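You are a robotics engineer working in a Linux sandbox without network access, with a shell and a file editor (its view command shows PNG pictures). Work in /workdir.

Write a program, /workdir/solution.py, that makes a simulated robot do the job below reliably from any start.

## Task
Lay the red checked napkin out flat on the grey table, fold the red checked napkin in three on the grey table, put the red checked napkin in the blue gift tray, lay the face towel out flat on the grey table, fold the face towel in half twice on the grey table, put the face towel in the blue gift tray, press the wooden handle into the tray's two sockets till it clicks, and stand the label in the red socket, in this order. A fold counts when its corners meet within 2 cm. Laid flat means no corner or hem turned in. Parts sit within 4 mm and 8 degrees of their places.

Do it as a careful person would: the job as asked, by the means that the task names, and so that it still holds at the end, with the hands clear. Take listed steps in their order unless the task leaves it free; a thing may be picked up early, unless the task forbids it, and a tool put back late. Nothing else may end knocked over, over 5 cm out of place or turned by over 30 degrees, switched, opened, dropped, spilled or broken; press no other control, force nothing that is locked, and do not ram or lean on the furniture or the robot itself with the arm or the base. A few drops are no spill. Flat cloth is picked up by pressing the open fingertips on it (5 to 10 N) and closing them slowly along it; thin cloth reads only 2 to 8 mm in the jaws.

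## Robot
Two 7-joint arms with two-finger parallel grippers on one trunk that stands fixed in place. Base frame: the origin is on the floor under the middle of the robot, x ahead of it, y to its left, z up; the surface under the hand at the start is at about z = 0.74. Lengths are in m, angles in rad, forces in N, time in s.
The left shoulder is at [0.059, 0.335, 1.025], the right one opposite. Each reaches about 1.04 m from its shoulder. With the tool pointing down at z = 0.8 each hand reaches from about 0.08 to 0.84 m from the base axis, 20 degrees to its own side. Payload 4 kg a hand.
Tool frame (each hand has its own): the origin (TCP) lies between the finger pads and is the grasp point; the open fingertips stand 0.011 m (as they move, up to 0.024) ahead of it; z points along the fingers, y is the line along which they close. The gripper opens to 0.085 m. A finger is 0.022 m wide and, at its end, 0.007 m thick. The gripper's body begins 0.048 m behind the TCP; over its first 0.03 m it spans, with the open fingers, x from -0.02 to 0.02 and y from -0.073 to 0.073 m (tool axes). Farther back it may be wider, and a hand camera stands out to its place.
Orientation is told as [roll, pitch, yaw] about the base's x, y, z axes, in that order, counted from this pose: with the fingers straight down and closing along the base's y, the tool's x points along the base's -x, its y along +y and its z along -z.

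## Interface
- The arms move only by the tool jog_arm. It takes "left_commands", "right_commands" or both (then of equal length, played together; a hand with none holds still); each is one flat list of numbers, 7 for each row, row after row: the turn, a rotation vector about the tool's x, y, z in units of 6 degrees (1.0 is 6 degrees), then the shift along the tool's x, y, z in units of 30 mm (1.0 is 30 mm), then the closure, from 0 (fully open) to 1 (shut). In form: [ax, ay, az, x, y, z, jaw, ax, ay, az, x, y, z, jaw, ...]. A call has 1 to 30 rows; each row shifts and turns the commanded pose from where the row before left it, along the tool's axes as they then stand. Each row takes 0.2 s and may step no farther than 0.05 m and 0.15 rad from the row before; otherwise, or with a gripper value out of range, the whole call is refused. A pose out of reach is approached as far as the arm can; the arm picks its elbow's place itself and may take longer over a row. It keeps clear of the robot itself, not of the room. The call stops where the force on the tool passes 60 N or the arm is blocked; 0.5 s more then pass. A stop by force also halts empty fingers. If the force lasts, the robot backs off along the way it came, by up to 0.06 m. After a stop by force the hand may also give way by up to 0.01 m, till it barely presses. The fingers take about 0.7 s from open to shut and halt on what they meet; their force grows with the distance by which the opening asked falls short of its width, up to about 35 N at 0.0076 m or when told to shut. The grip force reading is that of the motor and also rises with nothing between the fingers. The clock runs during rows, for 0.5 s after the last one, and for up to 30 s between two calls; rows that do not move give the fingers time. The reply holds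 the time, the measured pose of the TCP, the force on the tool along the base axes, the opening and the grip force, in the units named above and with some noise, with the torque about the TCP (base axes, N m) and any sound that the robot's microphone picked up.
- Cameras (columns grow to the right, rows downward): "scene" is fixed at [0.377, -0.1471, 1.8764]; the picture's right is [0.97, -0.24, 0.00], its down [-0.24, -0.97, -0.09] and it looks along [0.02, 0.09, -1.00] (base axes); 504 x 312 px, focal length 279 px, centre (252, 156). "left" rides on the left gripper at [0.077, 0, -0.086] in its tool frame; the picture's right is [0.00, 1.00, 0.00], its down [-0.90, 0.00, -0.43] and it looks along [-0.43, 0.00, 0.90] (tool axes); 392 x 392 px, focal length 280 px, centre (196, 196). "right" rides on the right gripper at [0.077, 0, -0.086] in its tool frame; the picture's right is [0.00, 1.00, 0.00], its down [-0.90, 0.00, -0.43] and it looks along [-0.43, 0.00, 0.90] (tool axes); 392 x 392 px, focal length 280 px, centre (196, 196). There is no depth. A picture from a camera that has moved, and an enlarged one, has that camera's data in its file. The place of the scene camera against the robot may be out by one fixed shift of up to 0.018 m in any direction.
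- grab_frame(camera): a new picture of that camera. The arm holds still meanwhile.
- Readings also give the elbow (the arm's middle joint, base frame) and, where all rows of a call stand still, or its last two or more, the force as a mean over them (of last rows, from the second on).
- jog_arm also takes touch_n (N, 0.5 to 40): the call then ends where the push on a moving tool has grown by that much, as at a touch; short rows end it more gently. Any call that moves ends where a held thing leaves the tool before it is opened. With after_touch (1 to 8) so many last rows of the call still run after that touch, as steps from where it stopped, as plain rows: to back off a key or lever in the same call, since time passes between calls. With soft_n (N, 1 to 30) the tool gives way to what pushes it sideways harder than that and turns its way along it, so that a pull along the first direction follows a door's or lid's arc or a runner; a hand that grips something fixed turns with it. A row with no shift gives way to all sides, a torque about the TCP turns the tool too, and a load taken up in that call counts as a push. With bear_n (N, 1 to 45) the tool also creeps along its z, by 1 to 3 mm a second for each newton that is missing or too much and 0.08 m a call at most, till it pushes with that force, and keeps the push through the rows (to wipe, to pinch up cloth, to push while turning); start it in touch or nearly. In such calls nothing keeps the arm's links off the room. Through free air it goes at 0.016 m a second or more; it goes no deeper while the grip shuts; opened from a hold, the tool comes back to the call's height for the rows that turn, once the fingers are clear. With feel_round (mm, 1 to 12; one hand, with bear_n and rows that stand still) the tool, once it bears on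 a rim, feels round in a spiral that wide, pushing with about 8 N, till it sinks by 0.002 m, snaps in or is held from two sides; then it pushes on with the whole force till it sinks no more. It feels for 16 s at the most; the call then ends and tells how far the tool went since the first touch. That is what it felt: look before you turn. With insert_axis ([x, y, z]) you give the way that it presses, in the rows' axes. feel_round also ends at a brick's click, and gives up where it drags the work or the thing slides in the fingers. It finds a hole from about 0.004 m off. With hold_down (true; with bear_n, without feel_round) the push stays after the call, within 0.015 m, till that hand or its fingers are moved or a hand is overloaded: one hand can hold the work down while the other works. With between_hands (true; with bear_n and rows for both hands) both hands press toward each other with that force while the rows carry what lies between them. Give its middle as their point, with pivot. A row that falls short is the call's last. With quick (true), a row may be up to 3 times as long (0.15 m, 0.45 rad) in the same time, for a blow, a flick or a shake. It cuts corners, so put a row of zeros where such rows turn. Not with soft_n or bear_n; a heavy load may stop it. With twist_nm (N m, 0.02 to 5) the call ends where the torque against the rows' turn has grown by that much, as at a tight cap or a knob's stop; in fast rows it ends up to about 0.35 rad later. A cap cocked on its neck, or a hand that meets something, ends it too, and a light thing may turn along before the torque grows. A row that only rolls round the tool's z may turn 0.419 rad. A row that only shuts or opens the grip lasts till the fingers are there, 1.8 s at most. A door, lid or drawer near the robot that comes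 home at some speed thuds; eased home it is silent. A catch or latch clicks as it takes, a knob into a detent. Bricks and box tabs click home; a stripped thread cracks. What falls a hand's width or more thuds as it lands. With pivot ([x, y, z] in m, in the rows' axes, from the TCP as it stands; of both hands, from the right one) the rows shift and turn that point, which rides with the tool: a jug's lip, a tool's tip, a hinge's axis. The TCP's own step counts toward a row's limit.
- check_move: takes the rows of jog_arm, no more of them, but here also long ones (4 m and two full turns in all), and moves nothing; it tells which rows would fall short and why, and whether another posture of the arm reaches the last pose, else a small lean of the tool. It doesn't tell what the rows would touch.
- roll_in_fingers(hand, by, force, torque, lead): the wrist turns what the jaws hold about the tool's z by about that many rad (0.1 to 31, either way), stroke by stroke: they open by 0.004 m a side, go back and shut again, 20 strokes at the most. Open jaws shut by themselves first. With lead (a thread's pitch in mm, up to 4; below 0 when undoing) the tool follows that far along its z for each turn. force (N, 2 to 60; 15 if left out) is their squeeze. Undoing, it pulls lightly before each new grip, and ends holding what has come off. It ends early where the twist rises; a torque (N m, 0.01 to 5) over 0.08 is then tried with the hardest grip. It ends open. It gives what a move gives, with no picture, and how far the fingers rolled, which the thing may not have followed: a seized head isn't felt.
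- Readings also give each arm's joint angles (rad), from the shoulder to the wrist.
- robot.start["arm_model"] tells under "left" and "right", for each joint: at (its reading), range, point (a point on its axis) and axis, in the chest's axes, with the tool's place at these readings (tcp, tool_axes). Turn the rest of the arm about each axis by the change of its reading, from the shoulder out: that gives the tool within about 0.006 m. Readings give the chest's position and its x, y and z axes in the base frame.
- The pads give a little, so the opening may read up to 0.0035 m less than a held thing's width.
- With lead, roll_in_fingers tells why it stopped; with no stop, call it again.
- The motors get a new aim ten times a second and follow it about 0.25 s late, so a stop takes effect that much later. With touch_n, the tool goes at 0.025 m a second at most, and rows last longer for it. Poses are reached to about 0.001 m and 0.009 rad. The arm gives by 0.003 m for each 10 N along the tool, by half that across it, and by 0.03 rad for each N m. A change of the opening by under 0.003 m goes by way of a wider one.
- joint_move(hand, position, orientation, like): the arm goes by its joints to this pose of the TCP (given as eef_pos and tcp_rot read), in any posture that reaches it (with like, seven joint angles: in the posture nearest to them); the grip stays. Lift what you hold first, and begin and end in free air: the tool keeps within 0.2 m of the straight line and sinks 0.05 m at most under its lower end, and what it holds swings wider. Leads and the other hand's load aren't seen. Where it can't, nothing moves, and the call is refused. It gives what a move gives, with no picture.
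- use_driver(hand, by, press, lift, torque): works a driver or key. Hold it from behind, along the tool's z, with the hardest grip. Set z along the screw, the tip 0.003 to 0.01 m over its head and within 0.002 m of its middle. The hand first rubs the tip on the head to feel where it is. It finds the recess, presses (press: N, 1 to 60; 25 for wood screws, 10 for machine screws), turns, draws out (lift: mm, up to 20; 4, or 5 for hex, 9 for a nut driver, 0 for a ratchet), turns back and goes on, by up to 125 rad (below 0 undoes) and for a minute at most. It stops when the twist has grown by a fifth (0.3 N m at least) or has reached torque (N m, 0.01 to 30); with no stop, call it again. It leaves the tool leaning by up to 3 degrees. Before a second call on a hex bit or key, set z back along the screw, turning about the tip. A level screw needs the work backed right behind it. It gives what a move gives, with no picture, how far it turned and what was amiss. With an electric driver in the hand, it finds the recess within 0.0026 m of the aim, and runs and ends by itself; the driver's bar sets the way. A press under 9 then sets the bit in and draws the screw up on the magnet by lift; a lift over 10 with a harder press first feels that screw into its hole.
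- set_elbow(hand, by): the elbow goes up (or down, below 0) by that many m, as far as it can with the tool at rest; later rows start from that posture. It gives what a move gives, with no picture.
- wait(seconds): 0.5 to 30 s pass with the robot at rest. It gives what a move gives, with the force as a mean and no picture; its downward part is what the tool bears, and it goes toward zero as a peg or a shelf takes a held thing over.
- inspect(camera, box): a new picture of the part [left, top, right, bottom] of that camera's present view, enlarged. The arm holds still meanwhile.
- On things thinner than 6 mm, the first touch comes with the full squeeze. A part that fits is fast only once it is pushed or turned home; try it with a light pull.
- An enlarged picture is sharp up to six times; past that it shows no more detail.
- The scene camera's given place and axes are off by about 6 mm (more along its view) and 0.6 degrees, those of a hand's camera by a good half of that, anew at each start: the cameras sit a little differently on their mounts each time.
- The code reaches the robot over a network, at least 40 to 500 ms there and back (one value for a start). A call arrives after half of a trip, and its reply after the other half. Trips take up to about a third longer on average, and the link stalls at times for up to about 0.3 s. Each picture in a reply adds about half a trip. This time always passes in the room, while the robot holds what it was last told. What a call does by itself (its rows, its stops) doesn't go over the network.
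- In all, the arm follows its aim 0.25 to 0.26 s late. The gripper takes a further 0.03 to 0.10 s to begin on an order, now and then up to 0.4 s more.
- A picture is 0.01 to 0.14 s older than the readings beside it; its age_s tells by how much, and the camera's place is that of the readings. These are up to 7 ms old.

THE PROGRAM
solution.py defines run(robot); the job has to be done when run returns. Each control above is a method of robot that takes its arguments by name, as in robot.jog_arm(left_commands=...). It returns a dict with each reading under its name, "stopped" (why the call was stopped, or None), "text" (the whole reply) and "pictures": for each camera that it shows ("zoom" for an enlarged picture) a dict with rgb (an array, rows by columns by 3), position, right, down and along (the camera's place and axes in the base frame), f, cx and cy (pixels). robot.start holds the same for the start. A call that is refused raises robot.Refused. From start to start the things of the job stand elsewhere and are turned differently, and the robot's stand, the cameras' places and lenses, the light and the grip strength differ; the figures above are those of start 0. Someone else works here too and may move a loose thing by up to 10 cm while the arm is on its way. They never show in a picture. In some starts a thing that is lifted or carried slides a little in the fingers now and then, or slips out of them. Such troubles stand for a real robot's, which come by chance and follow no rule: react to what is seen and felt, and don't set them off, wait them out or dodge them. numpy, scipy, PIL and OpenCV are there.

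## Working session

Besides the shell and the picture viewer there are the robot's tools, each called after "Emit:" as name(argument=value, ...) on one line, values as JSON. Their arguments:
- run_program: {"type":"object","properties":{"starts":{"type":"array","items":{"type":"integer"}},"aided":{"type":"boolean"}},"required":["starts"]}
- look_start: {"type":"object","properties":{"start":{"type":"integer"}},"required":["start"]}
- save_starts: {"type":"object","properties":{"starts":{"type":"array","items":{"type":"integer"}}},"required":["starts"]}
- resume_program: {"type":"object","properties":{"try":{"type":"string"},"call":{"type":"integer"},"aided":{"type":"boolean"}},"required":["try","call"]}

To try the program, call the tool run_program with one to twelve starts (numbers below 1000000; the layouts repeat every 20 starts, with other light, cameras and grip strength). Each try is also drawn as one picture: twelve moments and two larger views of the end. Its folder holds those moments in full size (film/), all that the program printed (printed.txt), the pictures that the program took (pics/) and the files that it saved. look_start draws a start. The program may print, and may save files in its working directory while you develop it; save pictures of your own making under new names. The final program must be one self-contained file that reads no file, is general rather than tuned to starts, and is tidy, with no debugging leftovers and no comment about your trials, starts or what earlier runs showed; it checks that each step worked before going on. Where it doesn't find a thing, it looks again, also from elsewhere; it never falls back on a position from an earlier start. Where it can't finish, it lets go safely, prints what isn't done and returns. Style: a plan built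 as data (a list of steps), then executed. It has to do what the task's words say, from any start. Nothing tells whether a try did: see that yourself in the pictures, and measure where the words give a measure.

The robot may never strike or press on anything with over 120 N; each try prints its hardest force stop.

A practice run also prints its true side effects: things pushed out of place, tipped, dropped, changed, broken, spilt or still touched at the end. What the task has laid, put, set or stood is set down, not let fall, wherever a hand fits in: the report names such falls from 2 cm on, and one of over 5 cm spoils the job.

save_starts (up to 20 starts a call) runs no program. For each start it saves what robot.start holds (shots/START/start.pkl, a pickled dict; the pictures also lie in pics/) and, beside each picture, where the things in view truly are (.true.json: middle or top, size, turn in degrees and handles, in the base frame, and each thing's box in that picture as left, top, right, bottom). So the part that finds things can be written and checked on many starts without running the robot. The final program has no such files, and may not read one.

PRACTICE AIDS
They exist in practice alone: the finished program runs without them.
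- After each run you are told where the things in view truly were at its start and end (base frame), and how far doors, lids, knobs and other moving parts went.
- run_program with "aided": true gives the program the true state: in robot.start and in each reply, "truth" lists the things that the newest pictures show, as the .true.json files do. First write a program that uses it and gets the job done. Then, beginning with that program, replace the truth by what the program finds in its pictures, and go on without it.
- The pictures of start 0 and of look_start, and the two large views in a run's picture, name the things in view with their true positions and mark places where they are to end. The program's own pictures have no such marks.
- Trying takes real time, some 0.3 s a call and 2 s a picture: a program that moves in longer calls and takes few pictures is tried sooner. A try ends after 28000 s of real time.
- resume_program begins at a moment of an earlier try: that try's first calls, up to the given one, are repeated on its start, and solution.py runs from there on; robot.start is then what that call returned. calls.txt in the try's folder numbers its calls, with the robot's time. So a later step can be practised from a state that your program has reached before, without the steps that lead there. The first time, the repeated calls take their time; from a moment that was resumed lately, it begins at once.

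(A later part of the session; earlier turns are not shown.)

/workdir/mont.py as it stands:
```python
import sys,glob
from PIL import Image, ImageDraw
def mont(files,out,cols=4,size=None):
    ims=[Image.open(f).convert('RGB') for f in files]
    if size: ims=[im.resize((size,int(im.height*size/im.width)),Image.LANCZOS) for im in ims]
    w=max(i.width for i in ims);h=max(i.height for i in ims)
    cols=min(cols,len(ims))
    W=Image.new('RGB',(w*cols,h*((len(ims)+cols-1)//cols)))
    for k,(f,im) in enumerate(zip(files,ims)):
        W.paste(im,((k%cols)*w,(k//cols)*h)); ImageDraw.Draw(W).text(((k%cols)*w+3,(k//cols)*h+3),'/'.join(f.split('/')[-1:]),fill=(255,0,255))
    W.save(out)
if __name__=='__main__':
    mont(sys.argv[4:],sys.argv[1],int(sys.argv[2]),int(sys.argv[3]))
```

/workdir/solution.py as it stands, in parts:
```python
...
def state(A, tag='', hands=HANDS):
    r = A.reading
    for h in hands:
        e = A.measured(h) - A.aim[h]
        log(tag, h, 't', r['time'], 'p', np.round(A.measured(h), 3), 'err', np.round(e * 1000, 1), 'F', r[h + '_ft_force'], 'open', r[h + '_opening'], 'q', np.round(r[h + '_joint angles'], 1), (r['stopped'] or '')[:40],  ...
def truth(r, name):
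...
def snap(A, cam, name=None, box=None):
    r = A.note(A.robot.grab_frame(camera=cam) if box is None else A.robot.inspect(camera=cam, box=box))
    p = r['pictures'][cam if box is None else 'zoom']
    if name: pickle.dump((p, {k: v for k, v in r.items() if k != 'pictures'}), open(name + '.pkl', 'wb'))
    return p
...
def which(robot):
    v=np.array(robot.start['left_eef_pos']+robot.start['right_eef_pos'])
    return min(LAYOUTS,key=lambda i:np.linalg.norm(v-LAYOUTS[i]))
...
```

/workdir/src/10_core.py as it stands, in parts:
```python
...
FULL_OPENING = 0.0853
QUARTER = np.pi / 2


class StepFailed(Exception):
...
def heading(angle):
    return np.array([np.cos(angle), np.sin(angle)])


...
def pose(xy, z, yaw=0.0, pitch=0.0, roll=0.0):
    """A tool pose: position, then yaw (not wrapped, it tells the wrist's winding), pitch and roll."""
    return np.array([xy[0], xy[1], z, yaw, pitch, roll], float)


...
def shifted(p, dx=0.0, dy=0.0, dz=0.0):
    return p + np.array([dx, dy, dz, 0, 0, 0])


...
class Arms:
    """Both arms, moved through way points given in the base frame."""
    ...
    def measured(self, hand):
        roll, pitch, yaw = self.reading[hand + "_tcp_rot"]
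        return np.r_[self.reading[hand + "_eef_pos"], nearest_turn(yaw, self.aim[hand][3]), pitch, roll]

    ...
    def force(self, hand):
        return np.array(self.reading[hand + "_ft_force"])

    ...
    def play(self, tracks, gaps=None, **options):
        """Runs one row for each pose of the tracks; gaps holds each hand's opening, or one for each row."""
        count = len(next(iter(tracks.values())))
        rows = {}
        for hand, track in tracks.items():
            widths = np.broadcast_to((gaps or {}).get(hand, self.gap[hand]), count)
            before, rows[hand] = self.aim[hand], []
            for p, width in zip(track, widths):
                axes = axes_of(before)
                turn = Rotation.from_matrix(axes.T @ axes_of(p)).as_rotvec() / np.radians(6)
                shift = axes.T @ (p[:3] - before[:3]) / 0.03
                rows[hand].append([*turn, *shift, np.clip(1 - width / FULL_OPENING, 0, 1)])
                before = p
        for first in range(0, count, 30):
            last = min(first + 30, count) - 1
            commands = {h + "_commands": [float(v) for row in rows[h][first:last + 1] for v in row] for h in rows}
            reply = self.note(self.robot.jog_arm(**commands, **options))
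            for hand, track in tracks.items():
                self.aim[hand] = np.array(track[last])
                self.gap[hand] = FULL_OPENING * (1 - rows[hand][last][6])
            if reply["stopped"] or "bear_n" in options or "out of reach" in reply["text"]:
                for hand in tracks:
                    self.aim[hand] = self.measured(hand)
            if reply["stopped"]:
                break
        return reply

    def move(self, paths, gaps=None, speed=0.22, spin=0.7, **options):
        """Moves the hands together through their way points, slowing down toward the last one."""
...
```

```bash
cd /workdir; d=$(ls -d runs/* | tail -1); grep -v -e ' down ' -e ' up ' $d/log.txt | cut -c1-230;  python3 mont.py tmp/m.png 5 0 $(ls $d/pics/*.png | tail -n +4)
```

```text
    3 a left t 3.4 p [0.45, 0.25, 1.1, 1.574, 0.3, 0.002] err [-0.2, -0.1, 0.4, 3.2, 0.0, 2.0] F [-0.4, -0.1, -0.9] open 0.0851 q [-0.3, 0.2, -0.3, 1.5, -0.2, 1.4, 1.6]  
    3 a right t 3.4 p [0.45, -0.15, 1.149, -1.574, 0.3, 0.0] err [0.2, -0.3, -0.8, -3.2, 0.0, 0.0] F [-0.5, 0.6, -0.1] open 0.085 q [-0.1, 0.2, -0.4, 1.3, -0.2, 1.5, 1.3]  
    5 rest left t 4.4 p [0.45, 0.25, 1.1, 1.574, 0.299, 0.002] err [-0.1, -0.2, 0.4, 3.2, -1.0, 2.0] F [-0.3, 0.4, 0.2] open 0.0851 q [-0.3, 0.2, -0.3, 1.5, -0.2, 1.4, 1.6]  
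    5 rest right t 4.4 p [0.45, -0.15, 1.149, -1.573, 0.3, 0.0] err [0.1, -0.2, -0.9, -2.2, 0.0, 0.0] F [0.2, 0.8, 1.1] open 0.085 q [-0.1, 0.2, -0.4, 1.3, -0.2, 1.5, 1.3]  
    9 b left t 7.4 p [0.328, -0.0, 0.85, 1.572, 0.298, 0.002] err [-1.5, -0.3, -0.5, 1.2, -2.0, 2.0] F [-0.4, -0.4, -0.3] open 0.0851 q [0.4, 0.5, -0.4, 2.1, -0.1, 0.4, 0.9]  
    9 b right t 7.4 p [0.33, -0.23, 0.849, -1.575, 0.302, 0.0] err [-0.3, 0.0, -0.7, -4.2, 2.0, 0.0] F [0.0, 0.4, -0.1] open 0.085 q [-0.3, 0.3, -0.4, 2.4, -0.4, 0.5, 1.8]  
   10 rest left t 8.8 p [0.328, 0.0, 0.849, 1.574, 0.298, 0.002] err [-1.6, 0.1, -0.6, 3.2, -2.0, 2.0] F [-0.8, 0.0, -0.3] open 0.0397 q [0.4, 0.5, -0.4, 2.1, -0.1, 0.4, 0.9]  
   10 rest right t 8.8 p [0.33, -0.23, 0.85, -1.573, 0.3, 0.0] err [-0.1, 0.1, -0.4, -2.2, 0.0, 0.0] F [-0.9, 0.8, 0.0] open 0.0402 q [-0.3, 0.3, -0.4, 2.4, -0.4, 0.5, 1.8]  
   11 c left t 10.2 p [0.33, -0.03, 0.772, 1.571, 0.302, 0.0] err [0.2, 0.0, 0.5, 0.2, 2.0, 0.0] F [1.8, 0.5, -0.2] open 0.0397 q [0.6, 0.7, -0.3, 2.1, -0.1, 0.2, 0.9]  
   11 c right t 10.2 p [0.329, -0.21, 0.772, -1.573, 0.3, -0.002] err [-0.6, -0.3, 0.0, -2.2, 0.0, -2.0] F [-0.5, 0.9, -0.1] open 0.0402 q [-0.2, 0.6, -0.4, 2.4, -0.4, 0.1, 1.9]  
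   13 bear left t 11.4 p [0.33, -0.032, 0.766, 1.571, 0.302, 0.0] err [0.0, 0.0, 0.0, 0.0, 0.0, 0.0] F [-0.9, 0.5, 0.1] open 0.0397 q [0.6, 0.7, -0.3, 2.1, -0.1, 0.2, 0.9]  
   13 bear right t 11.4 p [0.33, -0.208, 0.767, -1.573, 0.3, 0.0] err [0.0, 0.0, 0.0, 0.0, 0.0, 0.0] F [0.0, 0.7, 0.3] open 0.0402 q [-0.2, 0.6, -0.4, 2.4, -0.4, 0.1, 1.9]  
   19 bear left t 18.3 p [0.33, -0.033, 0.766, 1.569, 0.302, -0.002] err [0.0, 0.0, 0.0, 0.0, 0.0, 0.0] F [-1.7, -0.1, 4.6] open 0.0 q [0.6, 0.7, -0.3, 2.1, -0.1, 0.2, 0.9]  
   19 bear right t 18.3 p [0.329, -0.208, 0.766, -1.572, 0.297, 0.002] err [0.0, 0.0, 0.0, 0.0, 0.0, 0.0] F [-0.5, 0.0, 7.1] open 0.0 q [-0.2, 0.6, -0.4, 2.4, -0.4, 0.1, 1.8]  
   24 d left t 21.0 p [0.329, -0.03, 1.097, 1.573, 0.3, 0.0] err [-0.7, 0.4, -2.9, 2.2, 0.0, 0.0] F [-0.5, -1.2, -0.7] open 0.0 q [0.5, 0.2, -0.4, 1.5, -0.1, 1.2, 0.8]  
   24 d right t 21.0 p [0.33, -0.21, 1.098, -1.572, 0.297, 0.002] err [0.4, -0.3, -2.4, -1.2, -3.0, 2.0] F [-0.5, 0.0, -0.6] open 0.0 q [-0.3, -0.1, -0.3, 1.8, -0.3, 1.4, 1.6]  
   25 e left t 22.7 p [0.45, -0.041, 1.097, 1.569, 0.498, 0.004] err [0.1, -1.2, -2.6, -1.8, -2.0, 4.0] F [-0.3, 0.4, -0.7] open 0.0 q [0.3, 0.4, -0.3, 1.4, -0.3, 1.1, 1.1]  
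   25 e right t 22.7 p [0.451, -0.2, 1.098, -1.571, 0.501, -0.005] err [1.2, 0.1, -2.3, -0.2, 1.0, -5.0] F [-1.2, 1.0, -0.2] open 0.0 q [-0.3, 0.2, -0.3, 1.6, -0.4, 1.4, 1.7]  
   25 
   26 e left t 23.5 p [0.45, -0.051, 1.097, 1.571, 0.498, 0.004] err [-0.2, -1.1, -2.6, 0.2, -2.0, 4.0] F [-0.1, -0.3, 0.4] open 0.0 q [0.3, 0.4, -0.3, 1.4, -0.3, 1.1, 1.1]  
   26 e right t 23.5 p [0.451, -0.19, 1.098, -1.569, 0.499, -0.003] err [1.2, 0.0, -2.2, 1.8, -1.0, -3.0] F [-0.3, -0.4, 0.1] open 0.0 q [-0.3, 0.2, -0.3, 1.6, -0.4, 1.4, 1.6]  
   26 
   27 e left t 24.3 p [0.45, -0.061, 1.098, 1.569, 0.496, 0.004] err [0.4, -0.9, -2.1, -1.8, -4.0, 4.0] F [-0.7, -0.1, -0.3] open 0.0 q [0.3, 0.4, -0.3, 1.4, -0.3, 1.1, 1.0]  
   27 e right t 24.3 p [0.451, -0.18, 1.098, -1.569, 0.499, -0.002] err [0.6, 0.5, -1.9, 1.8, -1.0, -2.0] F [0.3, 0.2, -0.2] open 0.0 q [-0.2, 0.2, -0.3, 1.6, -0.4, 1.4, 1.6]  
   27 
   29 e left t 25.1 p [0.45, -0.071, 1.098, 1.569, 0.496, 0.002] err [-0.1, -0.8, -1.7, -1.8, -4.0, 2.0] F [0.1, -1.0, -0.8] open 0.0 q [0.4, 0.4, -0.3, 1.3, -0.3, 1.1, 1.0]  
   29 e right t 25.1 p [0.451, -0.17, 1.098, -1.569, 0.499, -0.003] err [1.1, 0.2, -2.1, 1.8, -1.0, -3.0] F [0.5, -0.1, 0.2] open 0.0 q [-0.2, 0.2, -0.3, 1.6, -0.4, 1.3, 1.6]  
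   29 
   30 e left t 25.9 p [0.45, -0.081, 1.097, 1.569, 0.497, 0.003] err [0.3, -0.9, -3.0, -1.8, -3.0, 3.0] F [0.2, 0.1, 0.2] open 0.0 q [0.4, 0.4, -0.3, 1.3, -0.3, 1.1, 1.0]  
   30 e right t 25.9 p [0.451, -0.16, 1.098, -1.569, 0.499, -0.003] err [1.2, -0.2, -2.2, 1.8, -1.0, -3.0] F [-0.6, -0.3, 0.2] open 0.0 q [-0.2, 0.2, -0.3, 1.6, -0.4, 1.3, 1.6]  
   30 
   32 f left t 28.1 p [0.261, 0.0, 1.047, 1.569, 0.3, -0.005] err [0.6, 0.3, -3.2, -1.8, 0.0, -5.0] F [-0.2, -0.4, -0.2] open 0.0 q [0.5, 0.0, -0.4, 1.9, -0.2, 1.0, 0.8]  
   32 f right t 28.1 p [0.262, -0.251, 1.048, -1.573, 0.304, -0.004] err [1.7, -0.7, -2.1, -2.2, 4.0, -4.0] F [0.1, -0.2, 0.2] open 0.0 q [-0.3, -0.2, -0.2, 2.1, -0.4, 1.3, 1.8]  
   36 g left t 32.4 p [0.26, -0.001, 0.846, 1.569, 0.3, -0.002] err [0.1, -0.7, -4.0, -1.8, 0.0, -2.0] F [-0.5, 1.0, 0.5] open 0.0 q [0.6, 0.4, -0.4, 2.2, -0.1, 0.3, 0.8]  
   36 g right t 32.4 p [0.261, -0.25, 0.848, -1.571, 0.302, -0.007] err [1.0, -0.4, -2.1, -0.2, 2.0, -7.0] F [-0.1, 1.0, -0.2] open 0.0 q [-2.2, -0.7, -1.5, 2.5, -1.0, 1.2, 3.0]  
   39 h left t 34.2 p [0.26, -0.001, 1.047, 1.57, 0.299, 0.0] err [0.0, -1.0, -2.8, -0.8, -1.0, 0.0] F [-0.1, 0.2, 0.0] open 0.0 q [0.5, 0.1, -0.4, 1.9, -0.2, 1.0, 0.8]  
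   39 h right t 34.2 p [0.263, -0.25, 1.048, -1.573, 0.3, -0.005] err [2.7, 0.2, -2.5, -2.2, 0.0, -5.0] F [0.3, -0.6, 0.1] open 0.0 q [-1.6, -0.6, -0.9, 2.1, -0.6, 1.7, 2.5]  
   42 i left t 36.9 p [0.601, -0.0, 1.047, 1.571, 0.298, 0.003] err [0.7, -0.3, -3.0, 0.2, -2.0, 3.0] F [-0.6, -0.7, 0.1] open 0.0 q [0.3, 0.7, -0.3, 0.8, -0.1, 1.4, 1.1]  
   42 i right t 36.9 p [0.6, -0.249, 1.046, -1.569, 0.302, -0.005] err [0.5, 1.2, -3.6, 1.8, 2.0, -5.0] F [0.2, 0.4, -0.4] open 0.0 q [-2.7, -0.8, -1.8, 1.1, -1.1, 1.9, 2.1]  
   47 j left t 39.5 p [0.584, -0.095, 1.008, 2.819, 0.302, -0.002] err [0.0, 0.0, 0.0, 0.0, 0.0, 0.0] F [-0.6, -0.1, 0.1] open 0.0 q [0.8, 0.7, 0.2, 1.0, -0.0, 1.2, -0.4]  OUT
   47 j right t 39.5 p [0.38, -0.144, 1.01, -0.29, 0.302, 0.001] err [0.0, 0.0, 0.0, 0.0, 0.0, 0.0] F [-0.1, -0.1, 0.4] open 0.0 q [-2.2, -0.5, -2.1, 1.6, -0.5, 1.6, 3.0]  OUT
   50 k left t 42.3 p [0.45, 0.001, 1.049, 1.569, 0.3, 0.002] err [0.0, 0.8, -0.7, -1.8, 0.0, 2.0] F [-0.3, -0.2, 0.1] open 0.0 q [0.4, 0.4, -0.2, 1.4, -0.2, 1.2, 1.0]  
   50 k right t 42.3 p [0.451, -0.25, 1.049, -1.569, 0.302, -0.003] err [1.0, 0.4, -1.1, 1.8, 2.0, -3.0] F [0.0, 0.0, 0.1] open 0.0 q [-2.3, -0.5, -1.8, 1.6, -0.7, 1.6, 2.2]  
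   54 l left t 45.0 p [0.358, -0.091, 1.012, 0.363, 0.305, 0.0] err [0.0, 0.0, 0.0, 0.0, 0.0, 0.0] F [0.5, -0.9, -0.1] open 0.0 q [0.5, 0.7, -0.5, 1.2, 0.0, 1.5, 1.8]  OUT
   54 l right t 45.0 p [0.554, -0.146, 1.009, -2.826, 0.297, -0.002] err [0.0, 0.0, 0.0, 0.0, 0.0, 0.0] F [-1.3, 0.2, -0.1] open 0.0 q [-2.0, -0.9, -1.5, 1.6, -1.1, 1.4, 0.8]  OUT
   58 m left t 47.8 p [0.45, -0.0, 1.05, 1.571, 0.3, -0.002] err [0.1, -0.5, -0.1, 0.2, 0.0, -2.0] F [0.3, 0.4, 0.2] open 0.0 q [0.4, 0.4, -0.2, 1.4, -0.2, 1.2, 1.0]  
   58 m right t 47.8 p [0.449, -0.251, 1.051, -1.567, 0.3, 0.007] err [-0.6, -1.1, 0.8, 3.8, 0.0, 7.0] F [0.2, 0.5, -0.7] open 0.0 q [-2.3, -0.5, -1.8, 1.6, -0.7, 1.6, 2.2]  
   59 rest left t 49.4 p [0.45, -0.001, 1.05, 1.569, 0.3, -0.002] err [0.0, -0.8, -0.1, -1.8, 0.0, -2.0] F [0.8, -1.0, -0.9] open 0.0851 q [0.4, 0.4, -0.2, 1.4, -0.2, 1.2, 1.0]  
   59 rest right t 49.4 p [0.45, -0.251, 1.05, -1.569, 0.3, 0.007] err [-0.5, -1.0, 0.2, 1.8, 0.0, 7.0] F [0.3, -0.3, -0.4] open 0.0853 q [-2.3, -0.5, -1.8, 1.6, -0.7, 1.6, 2.2]  
   63 tip 0.085 left t 54.2 p [0.453, -0.0, 0.767, 1.569, -0.003, -0.002] err [0.0, 0.0, 0.0, 0.0, 0.0, 0.0] F [0.1, 0.0, 0.2] open 0.0851 q [0.7, 0.8, -0.1, 1.6, 0.1, 0.7, 0.8]  
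   67 tip 0.070 left t 58.5 p [0.45, 0.0, 0.768, 1.569, 0.004, 0.003] err [0.0, 0.0, 0.0, 0.0, 0.0, 0.0] F [-0.1, -0.5, -0.9] open 0.0699 q [0.6, 0.8, -0.1, 1.6, 0.1, 0.7, 0.8]  
   70 tip 0.060 left t 62.7 p [0.45, 0.0, 0.769, 1.578, -0.004, -0.002] err [0.0, 0.0, 0.0, 0.0, 0.0, 0.0] F [0.7, 0.5, 0.5] open 0.0601 q [0.7, 0.8, -0.1, 1.6, 0.1, 0.7, 0.8]  
   74 tip 0.050 left t 67.1 p [0.45, 0.0, 0.769, 1.569, -0.004, -0.002] err [0.0, 0.0, 0.0, 0.0, 0.0, 0.0] F [0.2, -1.1, 0.2] open 0.05 q [0.7, 0.8, -0.1, 1.6, 0.1, 0.7, 0.8]  
   79 tip 0.040 left t 71.4 p [0.45, -0.0, 0.768, 1.569, 0.003, 0.004] err [0.0, 0.0, 0.0, 0.0, 0.0, 0.0] F [0.8, -0.3, 1.0] open 0.0401 q [0.6, 0.8, -0.1, 1.6, 0.1, 0.7, 0.8]  
   83 tip 0.020 left t 75.9 p [0.45, -0.001, 0.769, 1.569, -0.003, -0.002] err [0.0, 0.0, 0.0, 0.0, 0.0, 0.0] F [0.3, 0.6, -0.1] open 0.0198 q [0.7, 0.8, -0.1, 1.6, 0.1, 0.7, 0.8]  
   88 tip 0.000 left t 80.1 p [0.45, 0.0, 0.768, 1.569, 0.004, 0.002] err [0.0, 0.0, 0.0, 0.0, 0.0, 0.0] F [-1.1, -0.3, 0.0] open 0.0002 q [0.6, 0.8, -0.1, 1.6, 0.1, 0.7, 0.8]  
```

View /workdir/tmp/m.png

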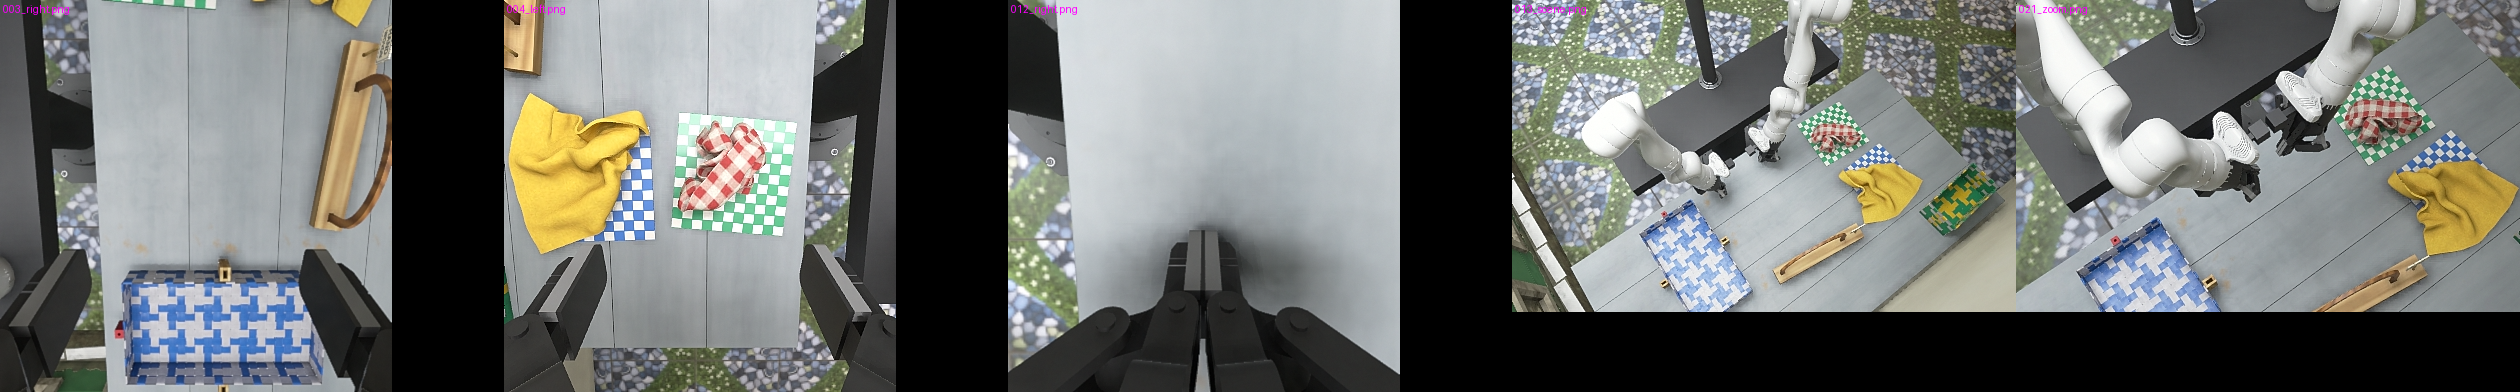

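```bash
cd /workdir; python3 - <<'EOF'
s=open('src/10_core.py').read()
s=s.replace('''                for hand in tracks:
                    self.aim[hand] = self.measured(hand)
''','''                for hand in tracks:
                    self.aim[hand] = shifted(self.measured(hand), *(-GIVE * self.force(hand)))
''').replace('QUARTER = np.pi / 2\n','QUARTER = np.pi / 2\nGIVE = np.array([0.00015, 0.00015, 0.0003])   # m the arm yields for each newton\n')
open('src/10_core.py','w').write(s)
s=open('src/90_dev.py').read()
s=s.replace("'OUT' if 'out of reach' in r['text'] else ''","' '.join(l[:200] for l in r['text'].split('\\n') if 'out of reach' in l and l.startswith(h))")
open('src/90_dev.py','w').write(s)
EOF
cat > body.py <<'EOF'
def run(robot):
    A=Arms(robot); k=which(robot)
    def M(tag,paths,gaps=None,**kw):
        A.move(paths,gaps,**kw); state(A,tag,list(paths))
    Q=QUARTER
    M('a',{'left':pose([0.45,0.22],1.12,0,0.0),'right':pose([0.45,-0.40],1.12,0,0.0)})
    snap(A,'left','mats'); snap(A,'right','tray'); snap(A,'right','trayz',[76,0,316,240])
    M('b',{'left':pose([0.42,0.22],1.0,0,0.0),'right':pose([0.58,-0.1],1.15,-0.3,0.0)})
    snap(A,'left','napkin'); snap(A,'right','holder')
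    M('c',{'left':pose([0.63,0.22],1.05,0,0.0),'right':pose([0.50,-0.1],1.05,0,-0.4)})
    snap(A,'left','towel'); snap(A,'right','holder2')
    M('d',{'left':pose([0.5,0.4],1.1,0,0.0),'right':pose([0.5,-0.415],1.0,-Q,0.0)})
    snap(A,'right','tray2')
    M('d',{'right':pose([0.5,-0.415],1.0,-2*Q,0.0)})
    snap(A,'right','tray3')
    M('d',{'right':pose([0.5,-0.415],1.0,-3*Q,0.0)})
    snap(A,'right','tray4')
    if k==0:
        for a in (0.6,0.9,1.2,1.57,-0.6,-0.9,-1.2,-1.57):
            for pit in (0.0,0.25):
                c=np.array([0.46,-0.11]); d=0.125*heading(Q+a)
                M('home',{'left':pose([0.46,0.02],0.9,Q,pit),'right':pose([0.46,-0.24],0.9,-Q,pit)})
                M('pair %.1f %.2f'%(a,pit),{'left':pose(c+d,0.80,Q+a,pit),'right':pose(c-d,0.80,-Q+a,pit)})
EOF
cat src/10_core.py src/90_dev.py body.py > solution.py
```

```text
(no output)
```

Emit:
run_program(starts=[0,2,5,6,9,13,15,16,18,31,47,54], aided=true)

```text
start 0: the program ran to its end; ended at 103 s after 48 calls; force stops 0; side effects: gift handle is still touched; picture: runs/008_start0/film.png
truly, at the start (base frame, m): red checked napkin middle [0.412, 0.218, 0.767]; grey table top [0.605, -0.1, 0.74], turned -90.0 degrees; blue gift tray top [0.5, -0.415, 0.743], turned -90.0 degrees; face towel middle [0.636, 0.221, 0.76]; label middle [0.584, 0.062, 0.79], turned -76.0 degrees; tray handle middle [0.62, -0.093, 0.819], turned -76.0 degrees; woven table mat middle [0.394, 0.215, 0.741], turned -89.0 degrees; woven table mat middle [0.631, 0.247, 0.741], turned -86.0 degrees; trimmings holder middle [0.617, -0.069, 0.752], turned -76.0 degrees; gift tray middle [0.492, -0.415, 0.769], turned -90.0 degrees
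truly, at the end (base frame, m): red checked napkin middle [0.412, 0.218, 0.767]; blue gift tray top [0.5, -0.415, 0.743], turned -90.0 degrees; face towel middle [0.636, 0.221, 0.76]; label middle [0.601, 0.026, 0.79], turned -77.0 degrees; tray handle middle [0.638, -0.128, 0.818], turned -77.0 degrees; trimmings holder middle [0.628, -0.104, 0.752], turned -77.0 degrees; gift tray middle [0.492, -0.415, 0.769], turned -90.0 degrees; woven table mat middle [0.394, 0.215, 0.741], turned -89.0 degrees; woven table mat middle [0.631, 0.247, 0.741], turned -86.0 degrees

start 2: the program ran to its end; ended at 19 s after 16 calls; force stops 0; side effects: none; picture: runs/008_start2/film.png
truly, at the start (base frame, m): red checked napkin middle [0.416, 0.217, 0.766]; grey table top [0.605, -0.1, 0.74], turned -90.0 degrees; blue gift tray top [0.5, -0.415, 0.743], turned -90.0 degrees; face towel middle [0.637, 0.221, 0.759]; label middle [0.664, 0.01, 0.79], turned -66.0 degrees; tray handle middle [0.725, -0.136, 0.819], turned -66.0 degrees; gift tray middle [0.492, -0.415, 0.769], turned -90.0 degrees; woven table mat middle [0.387, 0.156, 0.741], turned -88.0 degrees; trimmings holder middle [0.719, -0.113, 0.752], turned -66.0 degrees; woven table mat middle [0.649, 0.163, 0.741], turned -98.0 degrees
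truly, at the end (base frame, m): red checked napkin middle [0.416, 0.217, 0.766]; grey table top [0.605, -0.1, 0.74], turned -90.0 degrees; blue gift tray top [0.5, -0.415, 0.743], turned -90.0 degrees; face towel middle [0.637, 0.221, 0.759]; label middle [0.664, 0.01, 0.79], turned -66.0 degrees; tray handle middle [0.725, -0.136, 0.819], turned -66.0 degrees; gift tray middle [0.492, -0.415, 0.769], turned -90.0 degrees; woven table mat middle [0.387, 0.156, 0.741], turned -88.0 degrees; trimmings holder middle [0.719, -0.113, 0.752], turned -66.0 degrees

start 5: the program ran to its end; ended at 21 s after 16 calls; force stops 0; side effects: none; picture: runs/008_start5/film.png
truly, at the start (base frame, m): red checked napkin middle [0.413, 0.225, 0.768]; grey table top [0.605, -0.1, 0.74], turned -90.0 degrees; blue gift tray top [0.5, -0.415, 0.743], turned -90.0 degrees; face towel middle [0.636, 0.222, 0.76]; label middle [0.663, 0.043, 0.79], turned -114.0 degrees; tray handle middle [0.597, -0.102, 0.819], turned -114.0 degrees; trimmings holder middle [0.609, -0.081, 0.752], turned -114.0 degrees; gift tray middle [0.492, -0.415, 0.769], turned -90.0 degrees; woven table mat middle [0.383, 0.155, 0.741], turned -89.0 degrees; woven table mat middle [0.595, 0.257, 0.741], turned -91.0 degrees
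truly, at the end (base frame, m): red checked napkin middle [0.413, 0.225, 0.768]; grey table top [0.605, -0.1, 0.74], turned -90.0 degrees; blue gift tray top [0.5, -0.415, 0.743], turned -90.0 degrees; face towel middle [0.636, 0.222, 0.76]; label middle [0.663, 0.043, 0.79], turned -114.0 degrees; tray handle middle [0.597, -0.102, 0.819], turned -114.0 degrees; gift tray middle [0.492, -0.415, 0.769], turned -90.0 degrees; woven table mat middle [0.595, 0.257, 0.741], turned -91.0 degrees; trimmings holder middle [0.609, -0.081, 0.752], turned -114.0 degrees; woven table mat middle [0.383, 0.155, 0.741], turned -89.0 degrees

start 6: the program ran to its end; ended at 19 s after 16 calls; force stops 0; side effects: none; picture: runs/008_start6/film.png
truly, at the start (base frame, m): red checked napkin middle [0.411, 0.219, 0.767]; grey table top [0.605, -0.1, 0.74], turned -90.0 degrees; blue gift tray top [0.5, -0.415, 0.743], turned -90.0 degrees; face towel middle [0.637, 0.22, 0.759]; label middle [0.555, 0.065, 0.79], turned -82.0 degrees; tray handle middle [0.575, -0.092, 0.819], turned -82.0 degrees; woven table mat middle [0.396, 0.118, 0.741], turned -82.0 degrees; trimmings holder middle [0.575, -0.068, 0.752], turned -82.0 degrees; gift tray middle [0.492, -0.415, 0.769], turned -90.0 degrees; woven table mat middle [0.654, 0.216, 0.741], turned -93.0 degrees
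truly, at the end (base frame, m): red checked napkin middle [0.411, 0.219, 0.767]; grey table top [0.605, -0.1, 0.74], turned -90.0 degrees; blue gift tray top [0.5, -0.415, 0.743], turned -90.0 degrees; face towel middle [0.637, 0.22, 0.759]; label middle [0.555, 0.065, 0.79], turned -82.0 degrees; tray handle middle [0.575, -0.092, 0.819], turned -82.0 degrees; gift tray middle [0.492, -0.415, 0.769], turned -90.0 degrees; woven table mat middle [0.654, 0.216, 0.741], turned -93.0 degrees; trimmings holder middle [0.575, -0.068, 0.752], turned -82.0 degrees

start 9: the program ran to its end; ended at 19 s after 16 calls; force stops 0; side effects: none; picture: runs/008_start9/film.png
truly, at the start (base frame, m): red checked napkin middle [0.409, 0.225, 0.765]; grey table top [0.605, -0.1, 0.74], turned -90.0 degrees; blue gift tray top [0.5, -0.415, 0.743], turned -90.0 degrees; face towel middle [0.636, 0.224, 0.762]; label middle [0.52, 0.059, 0.79], turned -75.0 degrees; tray handle middle [0.559, -0.095, 0.819], turned -75.0 degrees; woven table mat middle [0.403, 0.247, 0.741], turned -97.0 degrees; woven table mat middle [0.633, 0.237, 0.741], turned -92.0 degrees; trimmings holder middle [0.556, -0.071, 0.752], turned -75.0 degrees; gift tray middle [0.492, -0.415, 0.769], turned -90.0 degrees; woven caddy middle [0.84, 0.39, 0.795], turned -86.0 degrees
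truly, at the end (base frame, m): red checked napkin middle [0.409, 0.225, 0.765]; grey table top [0.605, -0.1, 0.74], turned -90.0 degrees; blue gift tray top [0.5, -0.415, 0.743], turned -90.0 degrees; face towel middle [0.636, 0.224, 0.762]; label middle [0.52, 0.059, 0.79], turned -75.0 degrees; tray handle middle [0.559, -0.095, 0.819], turned -75.0 degrees; gift tray middle [0.492, -0.415, 0.769], turned -90.0 degrees; woven table mat middle [0.403, 0.247, 0.741], turned -97.0 degrees; woven table mat middle [0.633, 0.237, 0.741], turned -92.0 degrees; trimmings holder middle [0.556, -0.071, 0.752], turned -75.0 degrees

start 13: the program ran to its end; ended at 17 s after 16 calls; force stops 0; side effects: none; picture: runs/008_start13/film.png
truly, at the start (base frame, m): red checked napkin middle [0.414, 0.22, 0.769]; grey table top [0.605, -0.1, 0.74], turned -90.0 degrees; blue gift tray top [0.5, -0.415, 0.743], turned -90.0 degrees; face towel middle [0.635, 0.224, 0.761]; label middle [0.607, 0.05, 0.79], turned -109.0 degrees; tray handle middle [0.553, -0.099, 0.819], turned -109.0 degrees; gift tray middle [0.492, -0.415, 0.769], turned -90.0 degrees; trimmings holder middle [0.564, -0.078, 0.752], turned -109.0 degrees; woven table mat middle [0.393, 0.195, 0.741], turned -89.0 degrees; woven table mat middle [0.62, 0.202, 0.741], turned -85.0 degrees
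truly, at the end (base frame, m): red checked napkin middle [0.414, 0.22, 0.769]; grey table top [0.605, -0.1, 0.74], turned -90.0 degrees; blue gift tray top [0.5, -0.415, 0.743], turned -90.0 degrees; face towel middle [0.635, 0.224, 0.761]; label middle [0.607, 0.05, 0.79], turned -109.0 degrees; tray handle middle [0.553, -0.099, 0.819], turned -109.0 degrees; gift tray middle [0.492, -0.415, 0.769], turned -90.0 degrees; trimmings holder middle [0.564, -0.078, 0.752], turned -109.0 degrees; woven table mat middle [0.62, 0.202, 0.741], turned -85.0 degrees; woven table mat middle [0.393, 0.195, 0.741], turned -89.0 degrees

start 15: the program ran to its end; ended at 23 s after 16 calls; force stops 0; side effects: none; picture: runs/008_start15/film.png
truly, at the start (base frame, m): red checked napkin middle [0.41, 0.221, 0.769]; grey table top [0.605, -0.1, 0.74], turned -90.0 degrees; blue gift tray top [0.5, -0.415, 0.743], turned -90.0 degrees; face towel middle [0.635, 0.224, 0.762]; label middle [0.74, 0.037, 0.79], turned -107.0 degrees; tray handle middle [0.691, -0.114, 0.819], turned -107.0 degrees; gift tray middle [0.492, -0.415, 0.769], turned -90.0 degrees; woven table mat middle [0.634, 0.209, 0.741], turned -108.0 degrees; woven table mat middle [0.386, 0.228, 0.741], turned -92.0 degrees; trimmings holder middle [0.701, -0.092, 0.752], turned -107.0 degrees
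truly, at the end (base frame, m): red checked napkin middle [0.41, 0.221, 0.769]; grey table top [0.605, -0.1, 0.74], turned -90.0 degrees; blue gift tray top [0.5, -0.415, 0.743], turned -90.0 degrees; face towel middle [0.635, 0.224, 0.762]; label middle [0.74, 0.037, 0.79], turned -107.0 degrees; tray handle middle [0.691, -0.114, 0.819], turned -107.0 degrees; gift tray middle [0.492, -0.415, 0.769], turned -90.0 degrees; woven table mat middle [0.386, 0.228, 0.741], turned -92.0 degrees; woven table mat middle [0.634, 0.209, 0.741], turned -108.0 degrees

start 16: the program ran to its end; ended at 21 s after 16 calls; force stops 0; side effects: none; picture: runs/008_start16/film.png
truly, at the start (base frame, m): red checked napkin middle [0.412, 0.22, 0.766]; grey table top [0.605, -0.1, 0.74], turned -90.0 degrees; blue gift tray top [0.5, -0.415, 0.743], turned -90.0 degrees; face towel middle [0.631, 0.221, 0.759]; label middle [0.577, 0.041, 0.79], turned -99.0 degrees; tray handle middle [0.55, -0.116, 0.819], turned -99.0 degrees; woven table mat middle [0.411, 0.194, 0.741], turned -89.0 degrees; woven table mat middle [0.662, 0.226, 0.741], turned -94.0 degrees; trimmings holder middle [0.557, -0.093, 0.752], turned -99.0 degrees; gift tray middle [0.492, -0.415, 0.769], turned -90.0 degrees
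truly, at the end (base frame, m): red checked napkin middle [0.412, 0.22, 0.766]; grey table top [0.605, -0.1, 0.74], turned -90.0 degrees; blue gift tray top [0.5, -0.415, 0.743], turned -90.0 degrees; face towel middle [0.631, 0.221, 0.759]; label middle [0.577, 0.041, 0.79], turned -99.0 degrees; tray handle middle [0.55, -0.116, 0.819], turned -99.0 degrees; gift tray middle [0.492, -0.415, 0.769], turned -90.0 degrees; trimmings holder middle [0.557, -0.093, 0.752], turned -99.0 degrees; woven table mat middle [0.411, 0.194, 0.741], turned -89.0 degrees; woven table mat middle [0.662, 0.226, 0.741], turned -94.0 degrees

start 18: the program ran to its end; ended at 17 s after 16 calls; force stops 0; side effects: none; picture: runs/008_start18/film.png
truly, at the start (base frame, m): red checked napkin middle [0.407, 0.22, 0.768]; grey table top [0.605, -0.1, 0.74], turned -90.0 degrees; blue gift tray top [0.5, -0.415, 0.743], turned -90.0 degrees; face towel middle [0.635, 0.224, 0.762]; label middle [0.607, 0.035, 0.79], turned -115.0 degrees; tray handle middle [0.537, -0.108, 0.819], turned -115.0 degrees; trimmings holder middle [0.55, -0.087, 0.752], turned -115.0 degrees; woven table mat middle [0.407, 0.2, 0.741], turned -89.0 degrees; woven table mat middle [0.631, 0.213, 0.741], turned -92.0 degrees; gift tray middle [0.492, -0.415, 0.769], turned -90.0 degrees
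truly, at the end (base frame, m): red checked napkin middle [0.407, 0.22, 0.768]; grey table top [0.605, -0.1, 0.74], turned -90.0 degrees; blue gift tray top [0.5, -0.415, 0.743], turned -90.0 degrees; face towel middle [0.635, 0.224, 0.762]; label middle [0.607, 0.035, 0.79], turned -115.0 degrees; tray handle middle [0.537, -0.108, 0.819], turned -115.0 degrees; gift tray middle [0.492, -0.415, 0.769], turned -90.0 degrees; trimmings holder middle [0.55, -0.087, 0.752], turned -115.0 degrees; woven table mat middle [0.407, 0.2, 0.741], turned -89.0 degrees; woven table mat middle [0.631, 0.213, 0.741], turned -92.0 degrees

start 31: the program ran to its end; ended at 23 s after 16 calls; force stops 0; side effects: none; picture: runs/008_start31/film.png
truly, at the start (base frame, m): red checked napkin middle [0.412, 0.22, 0.769]; grey table top [0.605, -0.1, 0.74], turned -90.0 degrees; blue gift tray top [0.5, -0.415, 0.743], turned -90.0 degrees; face towel middle [0.636, 0.224, 0.762]; label middle [0.628, 0.027, 0.79], turned -95.0 degrees; tray handle middle [0.611, -0.131, 0.819], turned -95.0 degrees; trimmings holder middle [0.616, -0.107, 0.752], turned -95.0 degrees; woven table mat middle [0.393, 0.189, 0.741], turned -97.0 degrees; woven table mat middle [0.618, 0.228, 0.741], turned -86.0 degrees; gift tray middle [0.492, -0.415, 0.769], turned -90.0 degrees
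truly, at the end (base frame, m): red checked napkin middle [0.412, 0.22, 0.769]; grey table top [0.605, -0.1, 0.74], turned -90.0 degrees; blue gift tray top [0.5, -0.415, 0.743], turned -90.0 degrees; face towel middle [0.636, 0.224, 0.762]; label middle [0.628, 0.027, 0.79], turned -95.0 degrees; tray handle middle [0.611, -0.131, 0.819], turned -95.0 degrees; gift tray middle [0.492, -0.415, 0.769], turned -90.0 degrees; trimmings holder middle [0.616, -0.107, 0.752], turned -95.0 degrees; woven table mat middle [0.618, 0.228, 0.741], turned -86.0 degrees; woven table mat middle [0.393, 0.189, 0.741], turned -97.0 degrees

start 47: the program ran to its end; ended at 22 s after 16 calls; force stops 0; side effects: none; picture: runs/008_start47/film.png
truly, at the start (base frame, m): red checked napkin middle [0.401, 0.225, 0.764]; grey table top [0.605, -0.1, 0.74], turned -90.0 degrees; blue gift tray top [0.5, -0.415, 0.743], turned -90.0 degrees; face towel middle [0.636, 0.224, 0.762]; label middle [0.648, 0.065, 0.79], turned -92.0 degrees; tray handle middle [0.638, -0.094, 0.819], turned -92.0 degrees; trimmings holder middle [0.642, -0.07, 0.752], turned -92.0 degrees; gift tray middle [0.492, -0.415, 0.769], turned -90.0 degrees; woven table mat middle [0.387, 0.127, 0.741], turned -90.0 degrees; woven table mat middle [0.651, 0.221, 0.741], turned -98.0 degrees
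truly, at the end (base frame, m): red checked napkin middle [0.401, 0.225, 0.764]; grey table top [0.605, -0.1, 0.74], turned -90.0 degrees; blue gift tray top [0.5, -0.415, 0.743], turned -90.0 degrees; face towel middle [0.636, 0.224, 0.762]; label middle [0.648, 0.065, 0.79], turned -92.0 degrees; tray handle middle [0.638, -0.094, 0.819], turned -92.0 degrees; gift tray middle [0.492, -0.415, 0.769], turned -90.0 degrees; woven table mat middle [0.651, 0.221, 0.741], turned -98.0 degrees; trimmings holder middle [0.642, -0.07, 0.752], turned -92.0 degrees

start 54: the program ran to its end; ended at 19 s after 16 calls; force stops 0; side effects: none; picture: runs/008_start54/film.png
truly, at the start (base frame, m): red checked napkin middle [0.419, 0.216, 0.768]; grey table top [0.605, -0.1, 0.74], turned -90.0 degrees; blue gift tray top [0.5, -0.415, 0.743], turned -90.0 degrees; face towel middle [0.636, 0.22, 0.761]; label middle [0.701, 0.039, 0.79], turned -80.0 degrees; tray handle middle [0.726, -0.118, 0.819], turned -80.0 degrees; woven table mat middle [0.402, 0.222, 0.741], turned -93.0 degrees; woven table mat middle [0.649, 0.208, 0.741], turned -77.0 degrees; gift tray middle [0.492, -0.415, 0.769], turned -90.0 degrees; trimmings holder middle [0.725, -0.094, 0.752], turned -80.0 degrees
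truly, at the end (base frame, m): red checked napkin middle [0.419, 0.216, 0.768]; grey table top [0.605, -0.1, 0.74], turned -90.0 degrees; blue gift tray top [0.5, -0.415, 0.743], turned -90.0 degrees; face towel middle [0.636, 0.22, 0.761]; label middle [0.701, 0.039, 0.79], turned -80.0 degrees; tray handle middle [0.726, -0.118, 0.819], turned -80.0 degrees; gift tray middle [0.492, -0.415, 0.769], turned -90.0 degrees; woven table mat middle [0.402, 0.222, 0.741], turned -93.0 degrees; woven table mat middle [0.649, 0.208, 0.741], turned -77.0 degrees
```

```bash
cd /workdir; grep pair runs/008_start0/log.txt | sed -e 's/ t [0-9.]* p .* F / F /' -e 's/open [0-9.]* //' | cut -c1-260 | awk 'length>95 || NR%2==0'; python3 mont.py tmp/m.png 6 300 runs/008*/pics/006_left.png runs/008*/pics/010_right.png
```

```text
   40 pair 0.6 0.00 right F [0.0, 0.8, -1.6] q [-0.1, 0.8, -0.6, 1.7, 0.6, 0.8, 1.4]  
   44 pair 0.6 0.25 right F [0.8, 0.1, -0.3] q [-0.3, 0.9, -0.7, 1.6, 0.4, 0.9, 1.7]  
   50 pair 0.9 0.00 right F [0.0, -0.9, 0.1] q [-0.1, 0.9, -0.7, 1.6, 0.6, 0.9, 1.7]  
   57 pair 0.9 0.25 right F [0.3, -0.6, 0.7] q [-0.2, 1.0, -0.8, 1.4, 0.5, 1.1, 1.9]  
   63 pair 1.2 0.00 right F [-0.5, -1.1, 0.1] q [-0.1, 1.0, -0.7, 1.4, 0.7, 1.0, 1.9]  
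   69 pair 1.2 0.25 right F [-1.2, 0.1, -0.5] q [-0.1, 1.1, -0.8, 1.2, 0.6, 1.3, 2.1]  
   77 pair 1.6 0.00 right F [-0.9, 0.6, -1.0] q [0.0, 1.0, -0.8, 1.3, 0.8, 1.1, 2.2]  
   86 pair 1.6 0.25 right F [0.9, -0.4, 0.7] q [0.0, 1.2, -0.9, 1.0, 0.6, 1.5, 2.4]  
   92 pair -0.6 0.00 right F [-0.1, -0.8, 0.5] q [0.1, 0.6, -0.3, 2.1, 0.4, 0.5, 0.3]  
   97 pair -0.6 0.25 right F [0.4, 0.3, 0.2] q [-0.1, 0.5, -0.4, 2.3, 0.2, 0.1, 0.5]  
  103 pair -0.9 0.00 right F [-0.3, -0.5, 0.0] q [0.2, 0.5, -0.3, 2.2, 0.3, 0.5, -0.1]  
  110 pair -0.9 0.25 right F [0.1, 1.1, 0.5] q [0.2, 0.5, -0.2, 2.4, 0.1, 0.0, 0.2]  
  119 pair -1.2 0.00 right F [-0.9, 0.3, -0.3] q [0.4, 0.5, -0.2, 2.2, 0.2, 0.4, -0.4]  
  126 pair -1.2 0.25 right F [0.2, -0.2, -0.6] q [0.7, 0.4, 0.1, 2.5, 0.0, 0.0, -0.2]  
  135 pair -1.6 0.00 right F [0.0, 0.6, -0.5] q [0.6, 0.5, -0.1, 2.1, 0.1, 0.5, -0.7]  
  143 pair -1.6 0.25 left F [-1.7, 5.6, 11.1] q [0.6, 1.4, -0.6, 0.0, 0.4, 1.8, 2.4]  left hand out of reach, approached as far as the arm can: row 12 (row 12: joint 4 at its end (1 is at the shoulder); short by 0.007 m and 0.052 rad)
  143 pair -1.6 0.25 right F [0.3, -0.1, -0.1] q [1.1, 0.5, 0.4, 2.3, -0.1, 0.2, -0.6]  Traceback (most recent call last):
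  File "/workdir/mont.py", line 13, in <module>
    mont(sys.argv[4:],sys.argv[1],int(sys.argv[2]),int(sys.argv[3]))
    ~~~~^^^^^^^^^^^^^^^^^^^^^^^^^^^^^^^^^^^^^^^^^^^^^^^^^^^^^^^^^^^^
  File "/workdir/mont.py", line 4, in mont
    ims=[Image.open(f).convert('RGB') for f in files]
         ~~~~~~~~~~^^^
    fp = builtins.open(filename, "rb")
FileNotFoundError: [Errno 2] No such file or directory: 'runs/008*/pics/010_right.png'
```

View /workdir/tmp/m.png

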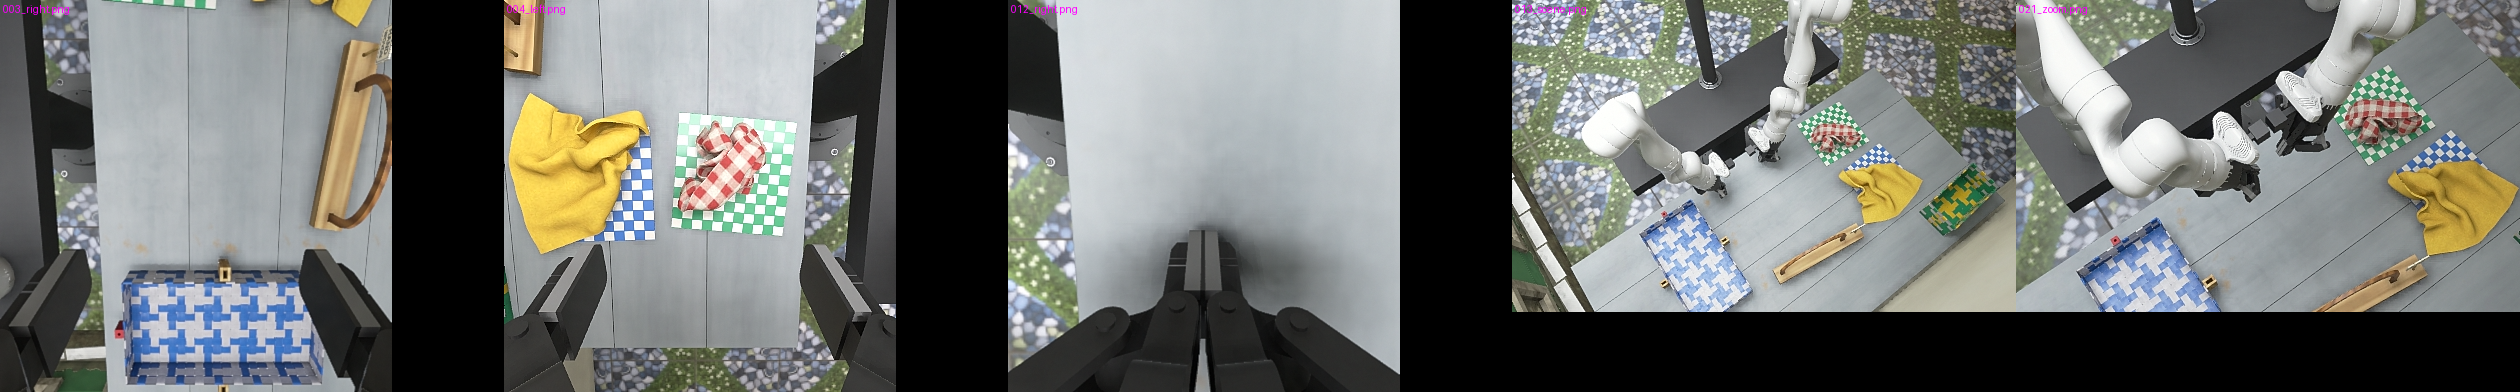

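```bash
cd /workdir; cat > dv.py <<'EOF'
import sys,glob,pickle,numpy as np,cv2
from PIL import Image, ImageDraw
def load(f): return pickle.load(open(f,'rb'))
def sheet(ims,out='tmp/m.png',cols=6,size=None,labels=None):
    ims=[Image.fromarray(np.asarray(i).astype(np.uint8)).convert('RGB') for i in ims]
    if size: ims=[im.resize((size,int(im.height*size/im.width)),Image.LANCZOS) for im in ims]
    w=max(i.width for i in ims);h=max(i.height for i in ims); cols=min(cols,len(ims))
    W=Image.new('RGB',(w*cols,h*((len(ims)+cols-1)//cols)))
    for k,im in enumerate(ims):
        W.paste(im,((k%cols)*w,(k//cols)*h))
        if labels:
            d=ImageDraw.Draw(W); d.rectangle([(k%cols)*w,(k//cols)*h,(k%cols)*w+6*len(labels[k])+4,(k//cols)*h+12],fill=(0,0,0)); d.text(((k%cols)*w+2,(k//cols)*h),labels[k],fill=(255,255,255))
    W.save(out)
def lab(f): return f.split('/')[-2].split('start')[-1]+'/'+f.split('/')[-1][:-4]
if __name__=='__main__':
    fs=sys.argv[3:]
    sheet([load(f)[0]['rgb'] if f.endswith('pkl') else np.array(Image.open(f).convert('RGB')) for f in fs],cols=int(sys.argv[1]),size=int(sys.argv[2]),labels=[lab(f.replace('/pics','')) for f in fs])
EOF
python3 dv.py 6 300 runs/008*/napkin.pkl runs/008*/holder2.pkl
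```

```text
(no output)
```

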